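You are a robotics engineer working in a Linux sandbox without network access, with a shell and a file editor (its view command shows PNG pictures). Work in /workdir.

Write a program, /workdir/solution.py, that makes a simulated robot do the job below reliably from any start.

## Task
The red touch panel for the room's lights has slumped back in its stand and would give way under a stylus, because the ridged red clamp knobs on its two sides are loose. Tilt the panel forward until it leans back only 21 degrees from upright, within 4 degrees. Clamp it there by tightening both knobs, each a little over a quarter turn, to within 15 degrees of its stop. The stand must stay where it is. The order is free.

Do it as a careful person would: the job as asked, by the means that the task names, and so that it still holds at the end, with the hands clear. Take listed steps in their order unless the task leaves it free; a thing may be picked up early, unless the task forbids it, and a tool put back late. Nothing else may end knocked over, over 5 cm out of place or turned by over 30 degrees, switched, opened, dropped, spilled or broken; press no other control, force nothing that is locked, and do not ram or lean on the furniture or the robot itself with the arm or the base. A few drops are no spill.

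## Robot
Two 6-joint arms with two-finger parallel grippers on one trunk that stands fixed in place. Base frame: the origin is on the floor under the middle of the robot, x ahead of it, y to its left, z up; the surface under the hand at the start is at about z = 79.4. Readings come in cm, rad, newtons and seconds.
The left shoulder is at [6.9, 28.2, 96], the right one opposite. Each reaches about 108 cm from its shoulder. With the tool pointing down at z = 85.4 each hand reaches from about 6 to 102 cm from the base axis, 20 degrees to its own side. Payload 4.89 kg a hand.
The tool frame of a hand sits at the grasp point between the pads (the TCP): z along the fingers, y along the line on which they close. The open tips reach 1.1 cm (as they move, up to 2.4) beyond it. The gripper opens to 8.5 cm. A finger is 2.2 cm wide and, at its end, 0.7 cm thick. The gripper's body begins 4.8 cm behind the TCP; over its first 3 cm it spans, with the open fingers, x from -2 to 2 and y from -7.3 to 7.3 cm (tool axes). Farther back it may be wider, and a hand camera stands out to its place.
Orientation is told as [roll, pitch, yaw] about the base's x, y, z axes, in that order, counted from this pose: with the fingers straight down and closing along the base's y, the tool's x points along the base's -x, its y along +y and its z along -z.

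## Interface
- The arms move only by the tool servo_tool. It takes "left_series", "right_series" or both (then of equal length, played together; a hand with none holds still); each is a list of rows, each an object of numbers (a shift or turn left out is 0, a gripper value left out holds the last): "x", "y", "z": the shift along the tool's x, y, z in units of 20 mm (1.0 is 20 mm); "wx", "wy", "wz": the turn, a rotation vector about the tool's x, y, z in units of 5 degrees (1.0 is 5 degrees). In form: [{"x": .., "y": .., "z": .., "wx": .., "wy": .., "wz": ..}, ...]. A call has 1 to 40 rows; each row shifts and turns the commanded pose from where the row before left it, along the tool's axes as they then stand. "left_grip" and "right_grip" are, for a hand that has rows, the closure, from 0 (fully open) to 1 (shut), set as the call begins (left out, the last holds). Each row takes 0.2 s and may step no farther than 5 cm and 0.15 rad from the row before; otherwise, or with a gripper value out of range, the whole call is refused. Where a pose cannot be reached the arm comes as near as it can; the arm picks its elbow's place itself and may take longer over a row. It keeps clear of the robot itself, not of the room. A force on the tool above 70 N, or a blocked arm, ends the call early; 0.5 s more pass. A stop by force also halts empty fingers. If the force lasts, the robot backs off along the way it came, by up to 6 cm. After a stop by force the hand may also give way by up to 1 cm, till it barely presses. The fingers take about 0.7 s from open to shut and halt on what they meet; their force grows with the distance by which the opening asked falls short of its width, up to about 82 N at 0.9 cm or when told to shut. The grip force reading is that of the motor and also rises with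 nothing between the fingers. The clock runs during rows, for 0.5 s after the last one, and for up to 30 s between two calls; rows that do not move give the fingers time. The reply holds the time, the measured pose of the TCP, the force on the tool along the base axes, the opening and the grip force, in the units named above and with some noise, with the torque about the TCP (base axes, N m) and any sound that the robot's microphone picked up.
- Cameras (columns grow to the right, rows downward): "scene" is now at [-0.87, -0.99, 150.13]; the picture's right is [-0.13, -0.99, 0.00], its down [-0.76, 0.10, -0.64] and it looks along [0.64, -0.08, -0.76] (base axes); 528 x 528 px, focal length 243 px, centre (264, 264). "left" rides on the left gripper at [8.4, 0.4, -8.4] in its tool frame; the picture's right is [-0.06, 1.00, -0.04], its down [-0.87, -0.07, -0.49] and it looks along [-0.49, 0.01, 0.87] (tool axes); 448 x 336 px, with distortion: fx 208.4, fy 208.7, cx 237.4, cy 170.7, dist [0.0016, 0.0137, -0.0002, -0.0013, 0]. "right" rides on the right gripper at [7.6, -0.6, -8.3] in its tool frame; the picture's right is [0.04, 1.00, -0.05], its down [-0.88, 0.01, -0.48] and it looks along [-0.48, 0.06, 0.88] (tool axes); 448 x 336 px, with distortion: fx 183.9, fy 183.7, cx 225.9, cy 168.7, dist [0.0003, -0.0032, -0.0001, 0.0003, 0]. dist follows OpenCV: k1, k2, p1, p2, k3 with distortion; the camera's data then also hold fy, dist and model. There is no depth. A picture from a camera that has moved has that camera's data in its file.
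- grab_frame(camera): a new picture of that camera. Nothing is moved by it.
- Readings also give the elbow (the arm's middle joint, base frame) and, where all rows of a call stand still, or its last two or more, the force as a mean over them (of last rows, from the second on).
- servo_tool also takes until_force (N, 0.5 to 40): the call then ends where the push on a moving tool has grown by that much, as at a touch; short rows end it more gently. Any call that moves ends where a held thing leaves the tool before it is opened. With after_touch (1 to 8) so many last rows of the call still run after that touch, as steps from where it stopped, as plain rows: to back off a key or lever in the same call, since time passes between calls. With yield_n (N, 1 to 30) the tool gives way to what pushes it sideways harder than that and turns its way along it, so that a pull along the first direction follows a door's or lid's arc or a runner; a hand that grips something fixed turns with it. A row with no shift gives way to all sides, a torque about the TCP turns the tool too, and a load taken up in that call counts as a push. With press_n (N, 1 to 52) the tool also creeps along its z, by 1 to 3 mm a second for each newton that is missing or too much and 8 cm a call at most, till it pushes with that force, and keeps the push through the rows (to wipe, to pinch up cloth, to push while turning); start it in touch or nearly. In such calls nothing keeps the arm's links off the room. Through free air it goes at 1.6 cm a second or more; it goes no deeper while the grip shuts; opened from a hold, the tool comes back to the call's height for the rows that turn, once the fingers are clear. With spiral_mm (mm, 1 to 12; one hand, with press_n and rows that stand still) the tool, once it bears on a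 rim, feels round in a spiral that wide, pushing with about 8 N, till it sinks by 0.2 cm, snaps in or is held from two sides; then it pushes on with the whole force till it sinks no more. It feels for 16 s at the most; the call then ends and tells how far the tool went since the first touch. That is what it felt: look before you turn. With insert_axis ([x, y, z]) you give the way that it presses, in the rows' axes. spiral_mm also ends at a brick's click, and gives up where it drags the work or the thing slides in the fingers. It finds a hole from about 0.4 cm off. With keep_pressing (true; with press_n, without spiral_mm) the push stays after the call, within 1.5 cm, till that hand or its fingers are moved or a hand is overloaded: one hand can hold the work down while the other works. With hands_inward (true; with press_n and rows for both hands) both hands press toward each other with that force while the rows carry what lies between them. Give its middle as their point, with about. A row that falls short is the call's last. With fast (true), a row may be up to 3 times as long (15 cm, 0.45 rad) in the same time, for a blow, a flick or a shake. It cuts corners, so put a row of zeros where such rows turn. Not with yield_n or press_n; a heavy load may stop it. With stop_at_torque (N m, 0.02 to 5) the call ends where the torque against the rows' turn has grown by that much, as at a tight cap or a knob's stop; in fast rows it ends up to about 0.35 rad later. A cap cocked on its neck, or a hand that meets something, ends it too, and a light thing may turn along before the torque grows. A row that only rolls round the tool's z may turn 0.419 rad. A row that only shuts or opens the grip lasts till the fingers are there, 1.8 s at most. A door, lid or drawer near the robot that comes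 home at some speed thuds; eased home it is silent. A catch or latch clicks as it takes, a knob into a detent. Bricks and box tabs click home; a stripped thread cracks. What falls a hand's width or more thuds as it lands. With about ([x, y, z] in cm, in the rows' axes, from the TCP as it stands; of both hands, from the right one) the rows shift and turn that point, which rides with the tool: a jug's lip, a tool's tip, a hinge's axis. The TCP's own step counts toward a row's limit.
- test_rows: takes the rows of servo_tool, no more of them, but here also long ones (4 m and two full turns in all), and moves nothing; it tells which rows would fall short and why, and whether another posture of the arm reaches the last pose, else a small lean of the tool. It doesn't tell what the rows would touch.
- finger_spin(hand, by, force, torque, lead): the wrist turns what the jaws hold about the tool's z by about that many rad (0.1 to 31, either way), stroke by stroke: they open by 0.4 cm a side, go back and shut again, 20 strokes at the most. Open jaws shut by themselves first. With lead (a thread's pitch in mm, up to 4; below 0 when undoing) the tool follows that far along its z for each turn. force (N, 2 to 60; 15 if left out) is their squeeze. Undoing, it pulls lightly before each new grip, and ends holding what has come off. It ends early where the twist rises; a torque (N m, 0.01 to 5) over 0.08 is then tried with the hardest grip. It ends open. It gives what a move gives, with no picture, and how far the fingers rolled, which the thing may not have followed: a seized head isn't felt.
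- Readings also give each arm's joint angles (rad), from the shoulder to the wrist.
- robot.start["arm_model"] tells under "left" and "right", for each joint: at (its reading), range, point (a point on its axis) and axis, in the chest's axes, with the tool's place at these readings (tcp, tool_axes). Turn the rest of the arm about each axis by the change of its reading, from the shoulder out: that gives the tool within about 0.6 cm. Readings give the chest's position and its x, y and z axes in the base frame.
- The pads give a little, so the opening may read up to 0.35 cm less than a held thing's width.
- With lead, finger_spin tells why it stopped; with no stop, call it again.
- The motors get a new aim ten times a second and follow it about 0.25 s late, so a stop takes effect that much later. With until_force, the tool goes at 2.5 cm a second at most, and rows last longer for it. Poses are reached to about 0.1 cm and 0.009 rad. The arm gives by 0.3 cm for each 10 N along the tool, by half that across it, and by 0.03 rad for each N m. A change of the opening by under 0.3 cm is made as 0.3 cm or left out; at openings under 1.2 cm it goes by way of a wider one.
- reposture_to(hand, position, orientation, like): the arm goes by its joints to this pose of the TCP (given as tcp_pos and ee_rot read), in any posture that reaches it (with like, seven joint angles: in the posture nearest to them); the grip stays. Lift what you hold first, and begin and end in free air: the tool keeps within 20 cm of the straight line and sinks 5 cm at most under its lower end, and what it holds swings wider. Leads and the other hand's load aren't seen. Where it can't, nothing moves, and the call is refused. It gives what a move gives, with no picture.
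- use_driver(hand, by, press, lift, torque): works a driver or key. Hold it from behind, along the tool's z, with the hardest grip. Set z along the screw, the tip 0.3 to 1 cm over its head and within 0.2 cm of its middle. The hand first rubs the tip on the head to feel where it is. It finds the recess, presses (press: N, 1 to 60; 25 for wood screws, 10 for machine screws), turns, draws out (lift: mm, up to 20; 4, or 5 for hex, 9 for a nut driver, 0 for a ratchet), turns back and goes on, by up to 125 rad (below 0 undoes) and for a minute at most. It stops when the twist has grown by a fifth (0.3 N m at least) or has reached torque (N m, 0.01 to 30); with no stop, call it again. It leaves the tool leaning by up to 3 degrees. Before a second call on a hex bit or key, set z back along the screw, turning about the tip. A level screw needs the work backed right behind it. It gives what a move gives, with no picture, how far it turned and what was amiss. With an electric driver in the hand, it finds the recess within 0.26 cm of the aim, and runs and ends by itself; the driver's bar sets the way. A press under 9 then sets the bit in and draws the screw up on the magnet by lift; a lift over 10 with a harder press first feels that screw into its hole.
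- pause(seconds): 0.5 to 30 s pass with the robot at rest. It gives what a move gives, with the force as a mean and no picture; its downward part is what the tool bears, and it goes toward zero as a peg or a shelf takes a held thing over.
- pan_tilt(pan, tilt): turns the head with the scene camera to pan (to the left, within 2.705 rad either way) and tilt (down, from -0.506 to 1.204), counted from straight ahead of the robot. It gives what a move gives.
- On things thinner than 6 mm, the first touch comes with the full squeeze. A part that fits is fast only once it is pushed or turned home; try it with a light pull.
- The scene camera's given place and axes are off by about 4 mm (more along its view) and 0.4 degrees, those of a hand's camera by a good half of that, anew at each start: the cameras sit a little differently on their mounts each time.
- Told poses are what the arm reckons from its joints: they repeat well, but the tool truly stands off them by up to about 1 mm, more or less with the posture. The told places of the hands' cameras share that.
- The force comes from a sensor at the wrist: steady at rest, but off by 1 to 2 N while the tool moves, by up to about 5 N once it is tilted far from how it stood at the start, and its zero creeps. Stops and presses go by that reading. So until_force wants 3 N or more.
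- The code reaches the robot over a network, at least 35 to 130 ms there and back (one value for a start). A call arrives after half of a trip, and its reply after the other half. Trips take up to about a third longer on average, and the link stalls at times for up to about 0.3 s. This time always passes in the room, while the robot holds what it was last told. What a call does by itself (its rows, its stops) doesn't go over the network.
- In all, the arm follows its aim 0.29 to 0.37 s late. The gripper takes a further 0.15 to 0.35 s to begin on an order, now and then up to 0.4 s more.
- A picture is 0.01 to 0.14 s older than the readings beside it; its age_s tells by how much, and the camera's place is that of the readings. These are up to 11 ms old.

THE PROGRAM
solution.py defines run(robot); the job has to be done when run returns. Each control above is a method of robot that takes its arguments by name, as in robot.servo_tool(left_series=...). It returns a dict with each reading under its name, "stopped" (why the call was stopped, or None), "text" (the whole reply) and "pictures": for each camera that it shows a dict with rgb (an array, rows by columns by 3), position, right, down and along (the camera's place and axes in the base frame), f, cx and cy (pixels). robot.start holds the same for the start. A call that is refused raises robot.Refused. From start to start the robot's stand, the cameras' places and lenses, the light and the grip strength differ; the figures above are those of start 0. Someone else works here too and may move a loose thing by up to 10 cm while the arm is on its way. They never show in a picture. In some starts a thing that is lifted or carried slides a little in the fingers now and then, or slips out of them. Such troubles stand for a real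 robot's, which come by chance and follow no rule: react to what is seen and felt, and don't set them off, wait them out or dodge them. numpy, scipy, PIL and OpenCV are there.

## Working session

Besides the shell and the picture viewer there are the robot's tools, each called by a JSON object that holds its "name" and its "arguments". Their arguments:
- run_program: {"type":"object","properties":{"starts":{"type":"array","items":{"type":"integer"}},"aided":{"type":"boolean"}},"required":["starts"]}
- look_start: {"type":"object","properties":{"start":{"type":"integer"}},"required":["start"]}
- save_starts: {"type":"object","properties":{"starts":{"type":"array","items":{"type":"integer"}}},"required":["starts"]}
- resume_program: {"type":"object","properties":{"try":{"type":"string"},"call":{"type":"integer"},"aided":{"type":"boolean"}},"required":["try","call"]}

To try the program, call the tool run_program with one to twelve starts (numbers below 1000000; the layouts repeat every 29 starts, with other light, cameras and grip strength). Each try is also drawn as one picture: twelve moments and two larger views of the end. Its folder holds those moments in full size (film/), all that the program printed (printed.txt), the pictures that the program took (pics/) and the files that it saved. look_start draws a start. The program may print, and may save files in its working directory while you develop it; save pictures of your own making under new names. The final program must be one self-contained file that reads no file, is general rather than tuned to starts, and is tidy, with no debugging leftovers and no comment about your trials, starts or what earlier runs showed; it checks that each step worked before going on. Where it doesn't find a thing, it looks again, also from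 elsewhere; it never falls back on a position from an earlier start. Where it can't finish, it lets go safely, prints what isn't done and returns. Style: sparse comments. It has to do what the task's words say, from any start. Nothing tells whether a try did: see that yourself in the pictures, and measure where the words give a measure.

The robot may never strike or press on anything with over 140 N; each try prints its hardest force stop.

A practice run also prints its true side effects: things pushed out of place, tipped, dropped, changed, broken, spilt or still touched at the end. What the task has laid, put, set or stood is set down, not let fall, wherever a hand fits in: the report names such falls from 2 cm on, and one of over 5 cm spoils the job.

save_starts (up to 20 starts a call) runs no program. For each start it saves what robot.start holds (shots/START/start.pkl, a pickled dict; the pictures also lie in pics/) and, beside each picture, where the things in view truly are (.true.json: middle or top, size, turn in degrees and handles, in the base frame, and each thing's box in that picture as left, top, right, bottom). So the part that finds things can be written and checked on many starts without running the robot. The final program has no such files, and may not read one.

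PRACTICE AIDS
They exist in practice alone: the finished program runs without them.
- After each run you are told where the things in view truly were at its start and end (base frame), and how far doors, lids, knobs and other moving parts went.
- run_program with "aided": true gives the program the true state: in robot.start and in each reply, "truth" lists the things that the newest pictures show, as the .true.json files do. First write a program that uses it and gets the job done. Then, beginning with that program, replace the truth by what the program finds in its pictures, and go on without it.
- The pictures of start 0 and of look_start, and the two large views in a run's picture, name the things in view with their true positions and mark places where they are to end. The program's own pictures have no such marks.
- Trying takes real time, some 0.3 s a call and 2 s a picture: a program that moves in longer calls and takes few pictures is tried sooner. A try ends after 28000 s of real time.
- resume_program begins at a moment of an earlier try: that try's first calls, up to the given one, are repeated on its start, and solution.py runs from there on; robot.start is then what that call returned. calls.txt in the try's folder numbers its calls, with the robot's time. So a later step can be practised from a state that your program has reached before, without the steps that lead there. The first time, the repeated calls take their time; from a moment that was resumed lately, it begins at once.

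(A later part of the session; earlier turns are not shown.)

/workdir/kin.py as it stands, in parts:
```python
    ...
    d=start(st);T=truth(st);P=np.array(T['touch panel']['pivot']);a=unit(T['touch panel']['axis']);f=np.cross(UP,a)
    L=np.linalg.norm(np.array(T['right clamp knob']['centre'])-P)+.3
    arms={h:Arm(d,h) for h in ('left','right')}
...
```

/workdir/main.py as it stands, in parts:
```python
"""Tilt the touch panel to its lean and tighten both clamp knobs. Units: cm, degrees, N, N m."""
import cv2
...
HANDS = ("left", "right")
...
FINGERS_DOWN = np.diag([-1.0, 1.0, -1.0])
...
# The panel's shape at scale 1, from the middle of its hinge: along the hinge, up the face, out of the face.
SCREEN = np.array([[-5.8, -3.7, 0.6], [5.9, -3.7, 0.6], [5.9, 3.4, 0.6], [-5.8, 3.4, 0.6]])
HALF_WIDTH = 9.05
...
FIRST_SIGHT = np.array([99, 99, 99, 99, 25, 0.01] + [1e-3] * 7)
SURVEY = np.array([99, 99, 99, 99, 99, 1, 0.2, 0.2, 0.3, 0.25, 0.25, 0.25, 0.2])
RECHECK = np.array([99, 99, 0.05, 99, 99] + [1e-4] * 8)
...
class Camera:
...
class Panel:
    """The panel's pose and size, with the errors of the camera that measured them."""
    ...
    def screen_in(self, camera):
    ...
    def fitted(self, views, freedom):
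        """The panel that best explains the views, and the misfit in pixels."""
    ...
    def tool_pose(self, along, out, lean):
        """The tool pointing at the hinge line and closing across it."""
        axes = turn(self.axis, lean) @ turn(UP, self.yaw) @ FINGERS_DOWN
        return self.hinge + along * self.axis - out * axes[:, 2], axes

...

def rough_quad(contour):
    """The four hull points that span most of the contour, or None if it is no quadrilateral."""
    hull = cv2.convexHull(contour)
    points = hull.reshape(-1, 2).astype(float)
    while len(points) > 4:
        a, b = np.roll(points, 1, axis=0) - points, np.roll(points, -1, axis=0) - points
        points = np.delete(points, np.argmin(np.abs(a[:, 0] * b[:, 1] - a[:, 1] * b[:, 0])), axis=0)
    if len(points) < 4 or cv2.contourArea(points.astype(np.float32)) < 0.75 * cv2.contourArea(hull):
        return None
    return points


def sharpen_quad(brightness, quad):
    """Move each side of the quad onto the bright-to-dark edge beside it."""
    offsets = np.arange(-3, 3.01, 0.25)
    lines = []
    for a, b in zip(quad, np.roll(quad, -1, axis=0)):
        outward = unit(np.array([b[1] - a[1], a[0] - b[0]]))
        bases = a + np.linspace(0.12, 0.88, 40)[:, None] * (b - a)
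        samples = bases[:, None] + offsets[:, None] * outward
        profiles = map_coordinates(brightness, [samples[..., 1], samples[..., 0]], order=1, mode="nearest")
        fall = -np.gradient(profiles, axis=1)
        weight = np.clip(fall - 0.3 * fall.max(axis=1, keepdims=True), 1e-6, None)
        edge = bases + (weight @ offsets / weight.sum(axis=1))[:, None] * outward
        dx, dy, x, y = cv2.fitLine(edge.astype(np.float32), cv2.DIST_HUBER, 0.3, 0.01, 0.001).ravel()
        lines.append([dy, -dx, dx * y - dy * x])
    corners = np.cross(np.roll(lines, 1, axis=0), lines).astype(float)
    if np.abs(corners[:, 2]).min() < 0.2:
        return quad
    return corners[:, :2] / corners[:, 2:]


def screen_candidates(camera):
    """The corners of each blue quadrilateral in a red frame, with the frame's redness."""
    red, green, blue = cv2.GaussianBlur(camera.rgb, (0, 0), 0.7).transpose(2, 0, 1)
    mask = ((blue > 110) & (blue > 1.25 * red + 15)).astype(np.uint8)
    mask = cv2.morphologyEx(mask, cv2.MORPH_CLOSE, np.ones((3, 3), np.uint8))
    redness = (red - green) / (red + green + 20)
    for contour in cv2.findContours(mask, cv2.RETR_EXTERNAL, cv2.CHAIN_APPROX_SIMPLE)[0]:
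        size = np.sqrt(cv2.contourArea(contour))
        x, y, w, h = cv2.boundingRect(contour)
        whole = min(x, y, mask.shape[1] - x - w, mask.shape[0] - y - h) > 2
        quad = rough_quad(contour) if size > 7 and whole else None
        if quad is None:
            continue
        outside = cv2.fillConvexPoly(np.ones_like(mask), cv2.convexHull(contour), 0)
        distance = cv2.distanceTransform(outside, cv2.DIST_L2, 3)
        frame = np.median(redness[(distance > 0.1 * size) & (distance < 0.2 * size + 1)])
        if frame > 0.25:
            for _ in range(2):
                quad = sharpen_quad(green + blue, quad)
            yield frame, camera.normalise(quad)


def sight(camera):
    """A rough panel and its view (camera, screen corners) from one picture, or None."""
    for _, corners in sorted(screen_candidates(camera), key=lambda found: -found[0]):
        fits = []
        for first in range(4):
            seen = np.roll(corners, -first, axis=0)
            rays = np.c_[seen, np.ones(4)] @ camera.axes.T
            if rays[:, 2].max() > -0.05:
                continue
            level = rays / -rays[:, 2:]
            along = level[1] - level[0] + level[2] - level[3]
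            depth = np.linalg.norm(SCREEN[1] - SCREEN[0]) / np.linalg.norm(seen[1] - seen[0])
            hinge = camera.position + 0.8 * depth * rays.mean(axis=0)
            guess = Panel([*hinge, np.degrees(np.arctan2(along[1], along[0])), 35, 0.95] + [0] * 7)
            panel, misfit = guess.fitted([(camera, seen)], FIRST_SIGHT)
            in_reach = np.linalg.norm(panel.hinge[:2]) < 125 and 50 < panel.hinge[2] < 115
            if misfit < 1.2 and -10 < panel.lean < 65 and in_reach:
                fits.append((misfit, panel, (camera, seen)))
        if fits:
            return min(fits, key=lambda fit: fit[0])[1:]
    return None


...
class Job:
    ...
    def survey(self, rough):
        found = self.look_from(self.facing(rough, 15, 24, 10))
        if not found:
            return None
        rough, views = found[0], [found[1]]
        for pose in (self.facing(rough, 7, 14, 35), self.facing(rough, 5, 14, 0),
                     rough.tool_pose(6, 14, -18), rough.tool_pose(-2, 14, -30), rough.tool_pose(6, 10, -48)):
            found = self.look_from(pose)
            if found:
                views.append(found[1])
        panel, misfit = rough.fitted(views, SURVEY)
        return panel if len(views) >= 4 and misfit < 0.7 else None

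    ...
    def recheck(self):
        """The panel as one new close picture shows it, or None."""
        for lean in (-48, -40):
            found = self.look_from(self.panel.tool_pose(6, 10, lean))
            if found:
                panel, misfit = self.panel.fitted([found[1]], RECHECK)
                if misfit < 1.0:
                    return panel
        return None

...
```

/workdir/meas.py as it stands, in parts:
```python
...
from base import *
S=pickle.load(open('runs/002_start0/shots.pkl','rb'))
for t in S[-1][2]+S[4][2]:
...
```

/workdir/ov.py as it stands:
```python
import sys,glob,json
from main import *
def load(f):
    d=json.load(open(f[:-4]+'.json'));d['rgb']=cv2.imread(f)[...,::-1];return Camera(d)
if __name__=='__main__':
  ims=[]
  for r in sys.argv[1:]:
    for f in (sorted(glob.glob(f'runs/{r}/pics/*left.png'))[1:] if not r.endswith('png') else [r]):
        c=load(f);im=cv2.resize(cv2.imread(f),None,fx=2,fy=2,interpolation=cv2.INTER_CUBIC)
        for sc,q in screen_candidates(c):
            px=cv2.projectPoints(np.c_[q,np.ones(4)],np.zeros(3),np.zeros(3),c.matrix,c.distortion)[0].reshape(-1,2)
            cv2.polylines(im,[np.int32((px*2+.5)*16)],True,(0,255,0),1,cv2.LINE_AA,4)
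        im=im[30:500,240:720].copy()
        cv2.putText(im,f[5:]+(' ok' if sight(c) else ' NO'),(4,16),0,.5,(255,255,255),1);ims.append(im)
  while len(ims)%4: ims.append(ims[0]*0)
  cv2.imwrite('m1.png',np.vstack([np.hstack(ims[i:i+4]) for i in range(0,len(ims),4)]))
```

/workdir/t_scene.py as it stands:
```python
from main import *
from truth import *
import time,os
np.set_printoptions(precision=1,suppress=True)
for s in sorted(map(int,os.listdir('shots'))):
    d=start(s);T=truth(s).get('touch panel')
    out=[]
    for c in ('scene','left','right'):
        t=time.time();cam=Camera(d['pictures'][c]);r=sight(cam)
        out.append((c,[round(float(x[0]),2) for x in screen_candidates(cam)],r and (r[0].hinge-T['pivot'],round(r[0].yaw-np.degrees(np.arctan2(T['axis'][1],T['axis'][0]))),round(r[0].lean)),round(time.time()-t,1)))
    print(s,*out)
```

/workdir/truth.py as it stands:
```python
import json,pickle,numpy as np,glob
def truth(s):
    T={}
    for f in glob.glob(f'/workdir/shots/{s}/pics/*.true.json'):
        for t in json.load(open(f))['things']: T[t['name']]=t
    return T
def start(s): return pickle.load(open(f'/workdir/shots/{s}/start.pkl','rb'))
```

View /workdir/m1.png

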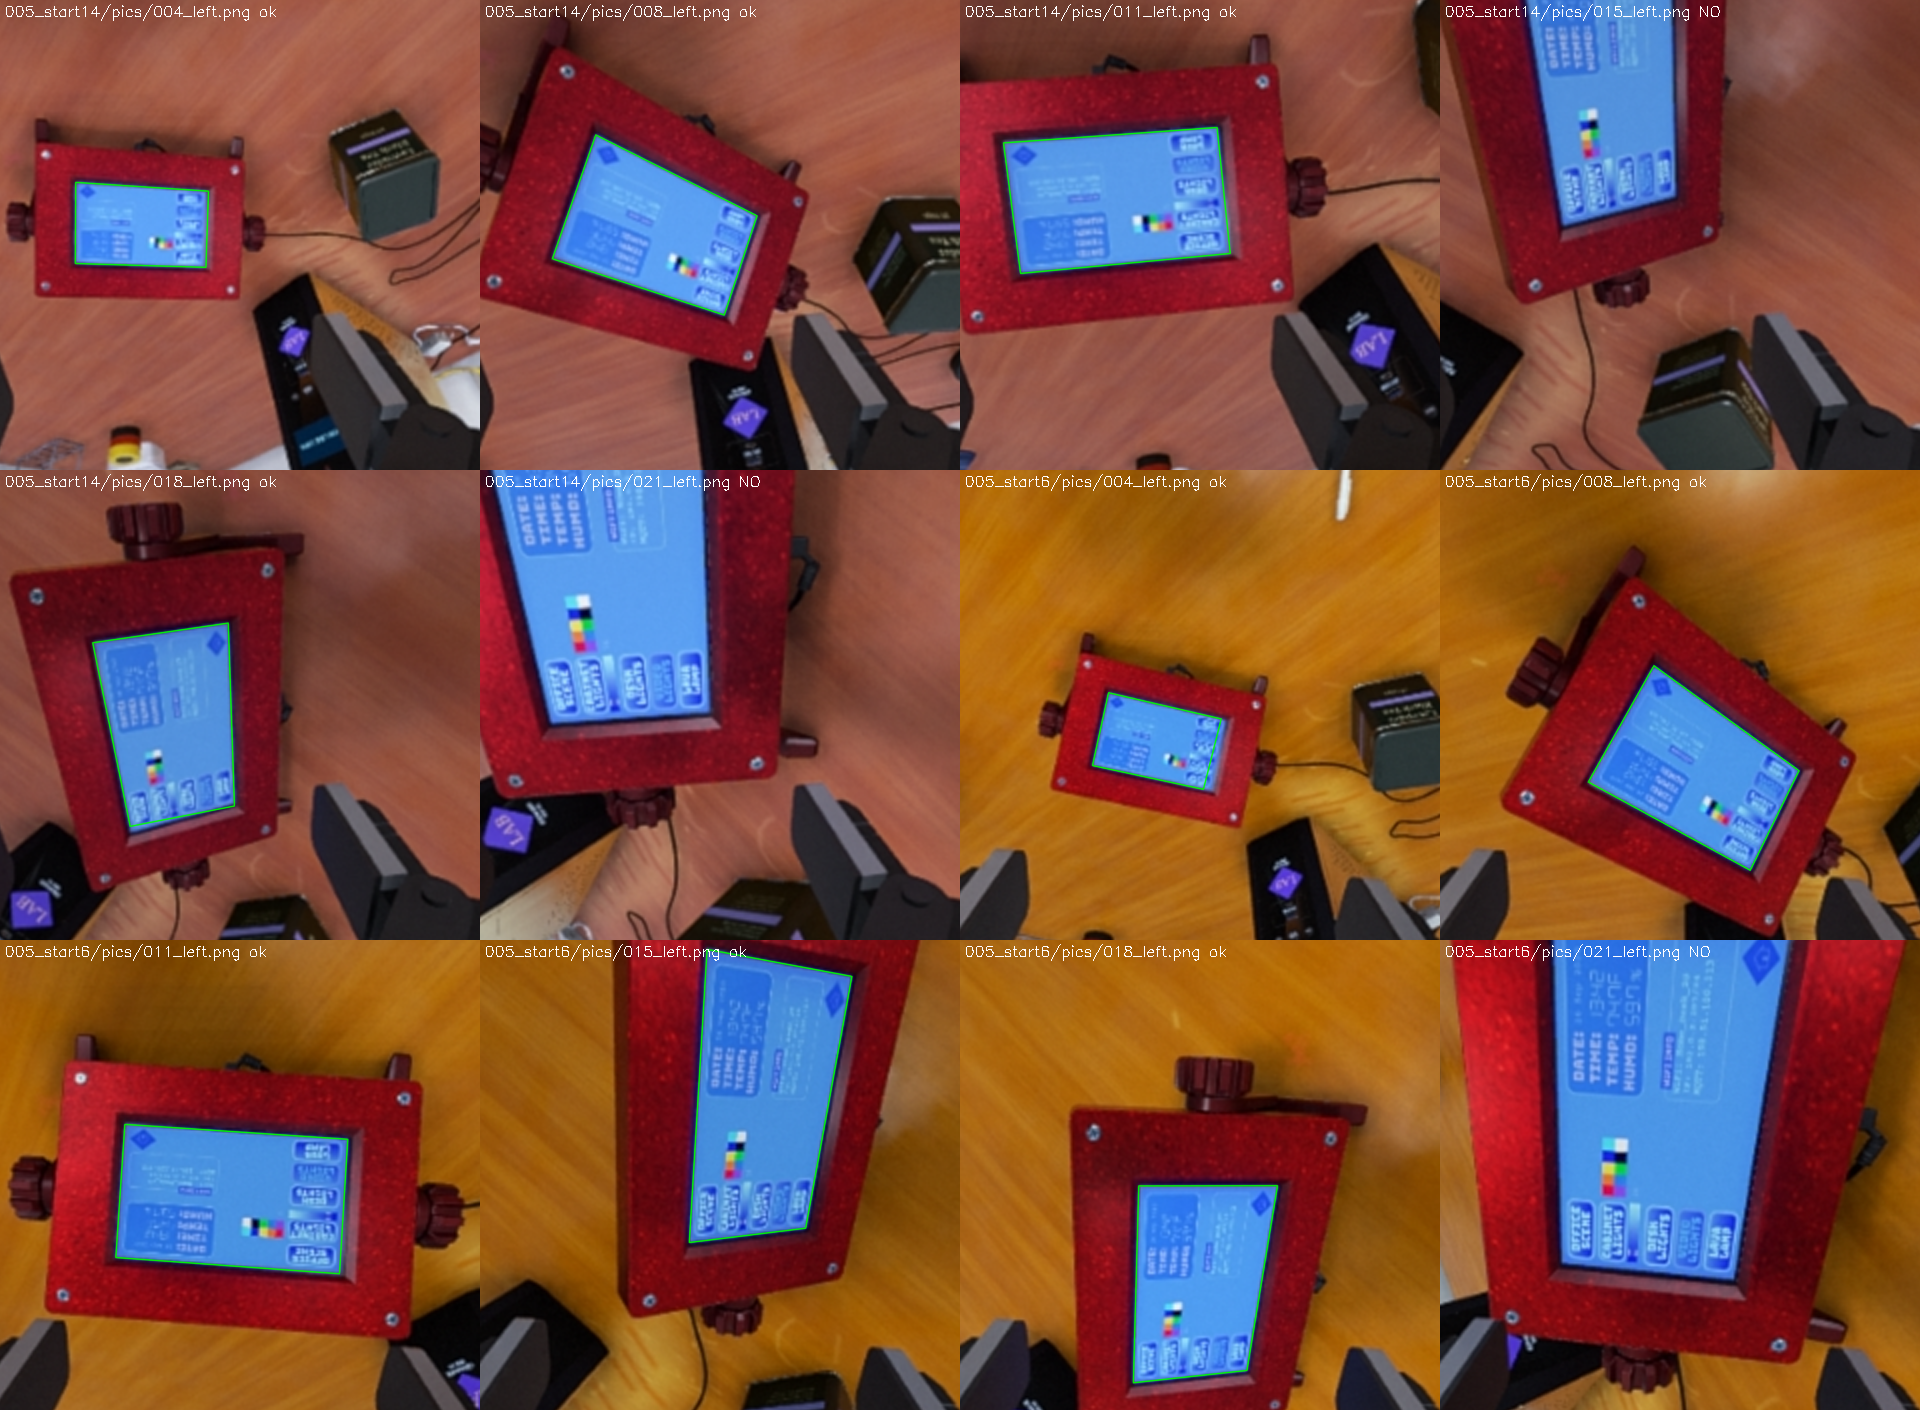

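```bash
cd /workdir; python3 - <<'E'
s=open('main.py').read()
a=s.index('def rough_quad');b=s.index('def sharpen_quad')
s=s[:a]+'''def cross(a, b):
    return a[:, 0] * b[:, 1] - a[:, 1] * b[:, 0]


def rough_quad(hull):
    """A tight quadrilateral round the hull: the side whose loss adds least area goes, till four are left."""
    points = hull.reshape(-1, 2).astype(float)
    while len(points) > 4:
        side = np.roll(points, -1, axis=0) - points
        before, after = np.roll(side, 1, axis=0), np.roll(side, -1, axis=0)
        extension = cross(side, after) / np.maximum(cross(before, after), 1e-9)
        i = np.argmin(extension * cross(before, side))
        points[i] += extension[i] * before[i]
        points = np.delete(points, (i + 1) % len(points), axis=0)
    if len(points) < 4 or cv2.contourArea(points.astype(np.float32)) > 1.2 * cv2.contourArea(hull):
        return None
    return points


'''+s[b:]
s=s.replace("quad = rough_quad(contour) if","hull = cv2.convexHull(contour)\n        quad = rough_quad(hull) if").replace("np.ones_like(mask), cv2.convexHull(contour), 0)","np.ones_like(mask), hull, 0)")
s=s.replace("(blue > 1.25 * red + 15)","(blue > red + 35)")
open('main.py','w').write(s)
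E
cat > cal.py <<'E'
import main,glob,sys
from main import *
from truth import *
from ov import load
np.set_printoptions(precision=3,suppress=True,linewidth=200)
def tr(s):
    T=truth(s);P=np.array(T['touch panel']['pivot']);b=np.array(T['water bottle']['centre'])-P
    if 'left clamp knob' in T: P=(P+T['left clamp knob']['centre']+T['right clamp knob']['centre'])/3
    return np.r_[P,np.degrees(np.arctan2(b[1],b[0]))-np.degrees(np.arctan2(34.37,15.2))+28.15,45,np.hypot(*b[:2])/37.58]
if __name__=='__main__':
 src=open('main.py').read()
 for ch in ('green + blue','blue','green'):
  exec(src[src.index('def screen_candidates'):src.index('def sight')].replace('green + blue',ch),main.__dict__)
  D=[]
  for r in glob.glob('runs/005*')+['runs/002_start0']:
    V=[sight(load(f)) for f in sorted(glob.glob(r+'/pics/*left.png'))[1:]]
    D.append((tr(int(r.split('start')[1])),[v[1] for v in V if v]))
  def setm(m): main.SCREEN=np.array([[m[0],m[2],m[4]],[m[1],m[2],m[4]],[m[1],m[3],m[4]],[m[0],m[3],m[4]]])
  sg=np.r_[.06,.06,.06,.2,.1,.002,SURVEY[6:]]
  def res(x):
    setm(x[:5]);o=[]
    for i,(t,V) in enumerate(D):
        d=x[5+13*i:18+13*i];p=Panel(np.r_[t,np.zeros(7)]+d)
        o+=[(p.screen_in(c)-q).ravel()*c.f/.25 for c,q in V]+[d/sg]
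    return np.concatenate(o)
  r=least_squares(res,np.r_[-5.8,5.9,-3.7,3.4,.6,np.zeros(13*len(D))],max_nfev=6);setm(r.x[:5])
  print(ch,r.x[:5],r.cost,r.x[5:].reshape(-1,13).mean(0))
  for t,V in D:
    p,e=Panel(np.r_[t,np.zeros(7)]).fitted(V,SURVEY);print(len(V),np.round(p.state-np.r_[t,np.zeros(7)],3),round(e,2))
E
python3 cal.py
```

```text
green + blue [-5.849  5.667 -3.581  3.338  0.812] 250.72314018191773 [ 0.     0.     0.001  0.061 -0.025  0.     0.05   0.084 -0.098 -0.097 -0.133  0.052  0.284]
6 [-0.013  0.002 -0.03   0.427 -0.546 -0.005 -0.001 -0.101 -0.069 -0.254 -0.426  0.186  0.323] 0.27
4 [ 0.047 -0.004  0.016 -0.299  0.313  0.015  0.303  0.053 -0.408 -0.34   0.026  0.301  0.143] 0.29
6 [ 0.095 -0.019  0.039  0.039 -0.892  0.003  0.217  0.213  0.343  0.092 -0.241 -0.075  0.385] 0.36
6 [-0.045 -0.001 -0.035  0.085 -0.323 -0.002 -0.03   0.134 -0.173 -0.168 -0.228 -0.157  0.216] 0.29
5 [-0.075 -0.026  0.058  0.289 -0.334  0.003  0.028  0.059  0.013  0.001  0.125 -0.017  0.278] 0.28
6 [ 0.022  0.024 -0.098  0.176 -0.066 -0.006  0.027 -0.022 -0.242 -0.098 -0.332 -0.21   0.49 ] 0.27
5 [ 0.134  0.234  0.016 -0.164  0.479 -0.004  0.114  0.179 -0.342  0.048  0.046  0.155  0.248] 0.27
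blue [-5.855  5.678 -3.591  3.351  0.824] 190.31533747869977 [ 0.     0.     0.001  0.065 -0.021  0.     0.018  0.087 -0.107 -0.097 -0.053  0.068  0.253]
6 [-0.013  0.004 -0.022  0.375 -0.465 -0.004 -0.065 -0.093 -0.094 -0.255 -0.285  0.251  0.26 ] 0.23
4 [ 0.027 -0.011  0.03  -0.184  0.322  0.008  0.257  0.041 -0.316 -0.332  0.109  0.196  0.131] 0.21
6 [ 0.097 -0.019  0.043  0.025 -0.734  0.003  0.178  0.219  0.324  0.084 -0.144 -0.03   0.384] 0.34
6 [-0.046 -0.001 -0.033  0.119 -0.212 -0.002 -0.049  0.146 -0.188 -0.151 -0.173 -0.161  0.189] 0.26
5 [-0.065 -0.031  0.044  0.287 -0.353  0.002  0.003  0.056  0.034 -0.006  0.21  -0.008  0.249] 0.22
6 [ 0.024  0.026 -0.094  0.133  0.049 -0.005 -0.029 -0.009 -0.258 -0.089 -0.216 -0.137  0.464] 0.24
5 [ 0.13   0.239  0.    -0.105  0.283 -0.003  0.114  0.155 -0.355  0.029  0.047  0.161  0.19 ] 0.22
green [-5.838  5.648 -3.567  3.315  0.788] 429.3658188176038 [ 0.     0.     0.001  0.048 -0.03   0.     0.112  0.079 -0.083 -0.093 -0.286  0.011  0.364]
6 [-0.012 -0.    -0.034  0.452 -0.659 -0.006  0.072 -0.111 -0.035 -0.253 -0.592  0.133  0.427] 0.33
4 [ 0.086  0.008 -0.007 -0.483  0.345  0.027  0.368  0.081 -0.572 -0.334 -0.08   0.464  0.122] 0.42
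6 [ 0.09  -0.019  0.036  0.012 -0.952  0.003  0.281  0.197  0.364  0.092 -0.399 -0.144  0.417] 0.4
6 [-0.048  0.001 -0.037  0.066 -0.375 -0.002  0.026  0.123 -0.151 -0.171 -0.374 -0.194  0.292] 0.35
5 [-0.089 -0.014  0.092  0.239 -0.405  0.004  0.082  0.074 -0.023  0.033 -0.045 -0.029  0.377] 0.37
6 [ 0.019  0.013 -0.128  0.271 -0.404 -0.009  0.187 -0.049 -0.21  -0.107 -0.663 -0.391  0.623] 0.4
5 [ 0.139  0.24   0.044 -0.234  0.799 -0.005  0.119  0.194 -0.33   0.045  0.048  0.137  0.364] 0.42
```

```bash
cd /workdir; python3 - <<'E'
from main import *
from truth import *
np.set_printoptions(precision=1,suppress=True,linewidth=200)
M=[]
for s in range(18):
    d=start(s)
    for h in HANDS:
        c=Camera(d['pictures'][h]);R=Rotation.from_euler('xyz',d[h+'_ee_rot']).as_matrix()@FINGERS_DOWN
        z=R.T@c.axes[:,2]
        M.append(np.r_[R.T@(c.position-d[h+'_tcp_pos']),np.degrees(np.arctan2(-z[0],z[2])),np.degrees(z[1]),c.f,c.matrix[:2,2]])
print(np.min(M,0),np.max(M,0))
E
```

```text
[  7.4  -0.6  -8.8  20.6  -3.3 168.5 210.6 158.5] [  8.5   0.6  -8.   30.1   4.  214.1 237.4 177.1]
```

```bash
cd /workdir; python3 - <<'E'
s=open('main.py').read()
s=s.replace("[[-5.8, -3.7, 0.6], [5.9, -3.7, 0.6], [5.9, 3.4, 0.6], [-5.8, 3.4, 0.6]]","[[-5.86, -3.59, 0.82], [5.68, -3.59, 0.82], [5.68, 3.35, 0.82], [-5.86, 3.35, 0.82]]")
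s=s.replace("sharpen_quad(green + blue, quad)","sharpen_quad(blue, quad)")
s=s.replace("0.25, 0.25, 0.25, 0.2])","0.25, 0.25, 0.25, 0.3])")
s=s.replace("rough.tool_pose(6, 14, -18), rough.tool_pose(-2, 14, -30), rough.tool_pose(6, 10, -48)","rough.tool_pose(2, 14, -15), rough.tool_pose(-3, 14, -30), rough.tool_pose(1, 13, -48)")
s=s.replace("tool_pose(6, 10, lean)","tool_pose(1, 13, lean)")
open('main.py','w').write(s)
E
cat main.py dbg.py > solution.py; python3 t_scene.py | cut -c1-75
```

```text
0 ('scene', [0.64], (array([-6.2,  0.2,  4.8]), 0, 47), 0.1) ('left', [], N
1 ('scene', [0.74], (array([-0.9,  0.2,  1. ]), 1, 47), 0.1) ('left', [0.71
2 ('scene', [0.61], (array([ 0.3, -0.3, -0.3]), 0, 47), 0.1) ('left', [0.27
3 ('scene', [0.71], (array([-5.3,  0. ,  5.4]), 0, 46), 0.1) ('left', [0.42
4 ('scene', [0.6], (array([-2.3, -0.8,  2.1]), 0, 45), 0.1) ('left', [0.71]
5 ('scene', [0.64], (array([-1.1, -0.4,  0.4]), 0, 46), 0.2) ('left', [], N
6 ('scene', [0.7], (array([ 0.8, -0.6,  0.3]), 0, 46), 0.1) ('left', [0.72]
7 ('scene', [0.63], (array([0.4, 0.9, 0.8]), 0, 46), 0.4) ('left', [], None
8 ('scene', [0.71], (array([-7.9,  0. ,  6.2]), 0, 47), 0.1) ('left', [], N
9 ('scene', [0.69], (array([-4.4, -0.8,  3.4]), 0, 45), 0.1) ('left', [0.63
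10 ('scene', [0.61], (array([-6.2,  0. ,  5.1]), 0, 46), 0.1) ('left', [0.5
11 ('scene', [0.67], (array([ 0.4,  1.1, -1. ]), 0, 45), 0.1) ('left', [], 
12 ('scene', [0.63], (array([-6.2, -0. ,  5.4]), 0, 46), 0.1) ('left', [0.6
13 ('scene', [0.67], (array([-6.8,  0.2,  5.7]), 0, 46), 0.1) ('left', [0.6
14 ('scene', [0.65], (array([ 0.5,  0.2, -0.3]), 0, 46), 0.1) ('left', [0.6
15 ('scene', [0.68], (array([-1.1,  0.3,  1.1]), 0, 45), 0.2) ('left', [0.6
16 ('scene', [0.65], (array([-8.9,  0.3,  7.9]), 0, 45), 0.1) ('left', [0.7
17 ('scene', [0.58], (array([ 1.7,  0.3, -1.3]), 0, 46), 0.1) ('left', [0.6
```

{"name": "run_program", "arguments": {"starts": [1,13,7]}}

```text
start 1: the program ran to its end; ended at 173 s after 94 calls; force stops 0; side effects: none; picture: runs/006_start1/film.png
truly, at the start (base frame, cm): touch panel middle [79.0, 12.0, 80.1], turned to 45.0 degrees (shut 21.0, open 50.0); left clamp knob middle [86.8, 17.9, 80.1], turned to 100.0 degrees (shut 0.0, open 120.0); right clamp knob middle [71.3, 5.9, 80.1], turned to 100.0 degrees (shut 0.0, open 120.0); sponge middle [76.0, -24.9, 74.6]; stylus middle [68.6, 33.3, 73.3], turned -80.0 degrees; lid middle [87.7, 45.3, 93.5], turned -85.0 degrees; computer mouse middle [75.9, 46.7, 74.8], turned -79.0 degrees; water bottle middle [87.7, 45.3, 83.4], turned -85.0 degrees
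truly, at the end (base frame, cm): touch panel middle [79.1, 12.0, 80.0], turned to 21.5 degrees (shut 21.0, open 50.0); left clamp knob middle [86.9, 17.8, 80.1], turned to 15.2 degrees (shut 0.0, open 120.0); right clamp knob middle [71.3, 6.0, 80.1], turned to 13.4 degrees (shut 0.0, open 120.0); tin lid middle [93.0, 28.7, 80.5], turned -22.0 degrees; tea tin middle [93.0, 28.7, 76.9], turned -22.0 degrees; panel stand middle [79.1, 11.9, 77.1], turned -143.0 degrees; stylus middle [68.6, 33.3, 73.3], turned -80.0 degrees; water bottle middle [87.7, 45.3, 83.4], turned -85.0 degrees; sticker middle [102.7, 11.3, 81.4], turned -85.0 degrees; computer mouse middle [75.9, 46.7, 74.8], turned -79.0 degrees; sponge middle [76.0, -24.9, 74.6]; backup battery middle [117.7, 12.1, 85.5], turned -85.0 degrees; panel cord middle [94.3, 62.2, 73.5]; far video light middle [120.3, 42.2, 90.2], turned -103.0 degrees
truly, parts that move: touch panel turns from 21 (shut) to 50 (open) degrees: 45 at the start, 21.5 to 45 on the way, 21.5 at the end; left clamp knob turns from 0 (shut) to 120 (open) degrees: 100 at the start, 15.2 to 100 on the way, 15.2 at the end; right clamp knob turns from 0 (shut) to 120 (open) degrees: 100 at the start, 13.4 to 100 on the way, 13.4 at the end; battery power button slides from 0 (shut) to 1 (open) mm: -0 at the start, -0 to -0 on the way, -0 at the end; mute button slides from 0 (shut) to 1 (open) mm: -0 at the start, -0 to -0 on the way, -0 at the end; test button slides from 0 (shut) to 1 (open) mm: -0 at the start, -0 to -0 on the way, -0 at the end
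Stopped: no stop was felt. Not done: tightening the right knob.

start 13: the program ran to its end; ended at 140 s after 80 calls; force stops 0; side effects: none; picture: runs/006_start13/film.png
truly, at the start (base frame, cm): touch panel middle [75.2, -3.5, 89.3], turned to 45.0 degrees (shut 21.0, open 50.0); right clamp knob middle [65.5, -8.3, 89.4], turned to 100.0 degrees (shut 0.0, open 120.0); stylus middle [70.4, 24.3, 81.8], turned -100.0 degrees; sponge middle [56.8, -36.0, 83.3]; lid middle [92.2, 30.6, 104.2], turned -97.0 degrees; computer mouse middle [79.7, 34.8, 83.7], turned -91.0 degrees; panel stand middle [75.2, -3.5, 86.1], turned -154.0 degrees; water bottle middle [92.2, 30.6, 93.0], turned -97.0 degrees; tin lid middle [94.1, 11.5, 89.6], turned -34.0 degrees
truly, at the end (base frame, cm): touch panel middle [75.0, -3.7, 89.3], turned to 21.8 degrees (shut 21.0, open 50.0); left clamp knob middle [84.9, 0.9, 89.4], turned to 0.0 degrees (shut 0.0, open 120.0); right clamp knob middle [65.3, -8.5, 89.4], turned to 5.1 degrees (shut 0.0, open 120.0); stylus middle [70.4, 24.3, 81.8], turned -100.0 degrees; panel stand middle [75.1, -3.7, 86.1], turned -154.0 degrees; tin lid middle [94.1, 11.5, 89.6], turned -34.0 degrees; tea tin middle [94.1, 11.5, 85.7], turned -34.0 degrees; water bottle middle [92.2, 30.6, 93.0], turned -97.0 degrees; computer mouse middle [79.7, 34.8, 83.7], turned -91.0 degrees; battery power button middle [100.7, -9.7, 97.8], slid to -0.0 (shut 0.0, open 0.2); test button middle [100.4, -11.7, 97.8], slid to -0.0 (shut 0.0, open 0.2); sponge middle [56.8, -36.0, 83.3]
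truly, parts that move: touch panel turns from 21 (shut) to 50 (open) degrees: 45 at the start, 21.8 to 46.2 on the way, 21.8 at the end; right clamp knob turns from 0 (shut) to 120 (open) degrees: 100 at the start, 4.8 to 100 on the way, 5.1 at the end; left clamp knob turns from 0 (shut) to 120 (open) degrees: 100 at the start, -0 to 100.5 on the way, 0 at the end; mute button slides from 0 (shut) to 2 (open) mm: -0 at the start, -0 to -0 on the way, -0 at the end; battery power button slides from 0 (shut) to 2 (open) mm: -0 at the start, -0 to -0 on the way, -0 at the end; test button slides from 0 (shut) to 2 (open) mm: -0 at the start, -0 to -0 on the way, -0 at the end
Done: the panel leans 21.0 degrees and both knobs are at their stops.

start 7: the program ran to its end; ended at 135 s after 80 calls; force stops 0; side effects: none; picture: runs/006_start7/film.png
truly, at the start (base frame, cm): touch panel middle [57.0, -1.9, 79.3], turned to 45.0 degrees (shut 21.0, open 50.0); left clamp knob middle [65.2, 3.1, 79.3], turned to 100.0 degrees (shut 0.0, open 120.0); right clamp knob middle [48.8, -7.3, 79.3], turned to 100.0 degrees (shut 0.0, open 120.0); lid middle [68.7, 30.1, 92.6], turned -90.0 degrees; water bottle middle [68.7, 30.1, 82.6], turned -90.0 degrees; computer mouse middle [57.1, 32.6, 74.2], turned -84.0 degrees; tin lid middle [72.3, 13.3, 79.7], turned -28.0 degrees; sponge middle [43.4, -30.0, 73.9]; stylus middle [48.7, 21.0, 72.6], turned -52.0 degrees; tea tin middle [72.3, 13.3, 76.1], turned -28.0 degrees; test button middle [80.3, -6.7, 86.9], slid to -0.0 (shut 0.0, open 0.1); panel stand middle [57.0, -2.0, 76.3], turned -148.0 degrees; panel cord middle [76.6, 46.8, 72.8]; sticker middle [80.3, -4.9, 80.6], turned -90.0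 degrees; keyboard middle [67.0, 59.2, 73.6], turned -88.0 degrees
truly, at the end (base frame, cm): touch panel middle [57.0, -1.9, 79.2], turned to 21.2 degrees (shut 21.0, open 50.0); left clamp knob middle [65.3, 3.1, 79.3], turned to 0.0 degrees (shut 0.0, open 120.0); right clamp knob middle [48.7, -7.2, 79.3], turned to 0.2 degrees (shut 0.0, open 120.0); stylus middle [48.7, 21.0, 72.6], turned -52.0 degrees; panel stand middle [57.0, -2.0, 76.3], turned -148.0 degrees; tin lid middle [72.3, 13.3, 79.7], turned -28.0 degrees; lid middle [68.7, 30.1, 92.6], turned -90.0 degrees; tea tin middle [72.3, 13.3, 76.1], turned -28.0 degrees; water bottle middle [68.7, 30.1, 82.6], turned -90.0 degrees; computer mouse middle [57.1, 32.6, 74.2], turned -84.0 degrees; sponge middle [43.4, -30.0, 73.9]; battery power button middle [80.3, -4.9, 86.9], slid to -0.0 (shut 0.0, open 0.1); sticker middle [80.3, -4.9, 80.6], turned -90.0 degrees
truly, parts that move: touch panel turns from 21 (shut) to 50 (open) degrees: 45 at the start, 21.2 to 46 on the way, 21.2 at the end; left clamp knob turns from 0 (shut) to 120 (open) degrees: 100 at the start, -0 to 100.2 on the way, 0 at the end; right clamp knob turns from 0 (shut) to 120 (open) degrees: 100 at the start, -0 to 100 on the way, 0.2 at the end; test button slides from 0 (shut) to 1 (open) mm: -0 at the start, -0 to -0 on the way, -0 at the end; mute button slides from 0 (shut) to 1 (open) mm: -0 at the start, -0 to -0 on the way, -0 at the end; battery power button slides from 0 (shut) to 1 (open) mm: -0 at the start, -0 to -0 on the way, -0 at the end
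Done: the panel leans 20.9 degrees and both knobs are at their stops.
```

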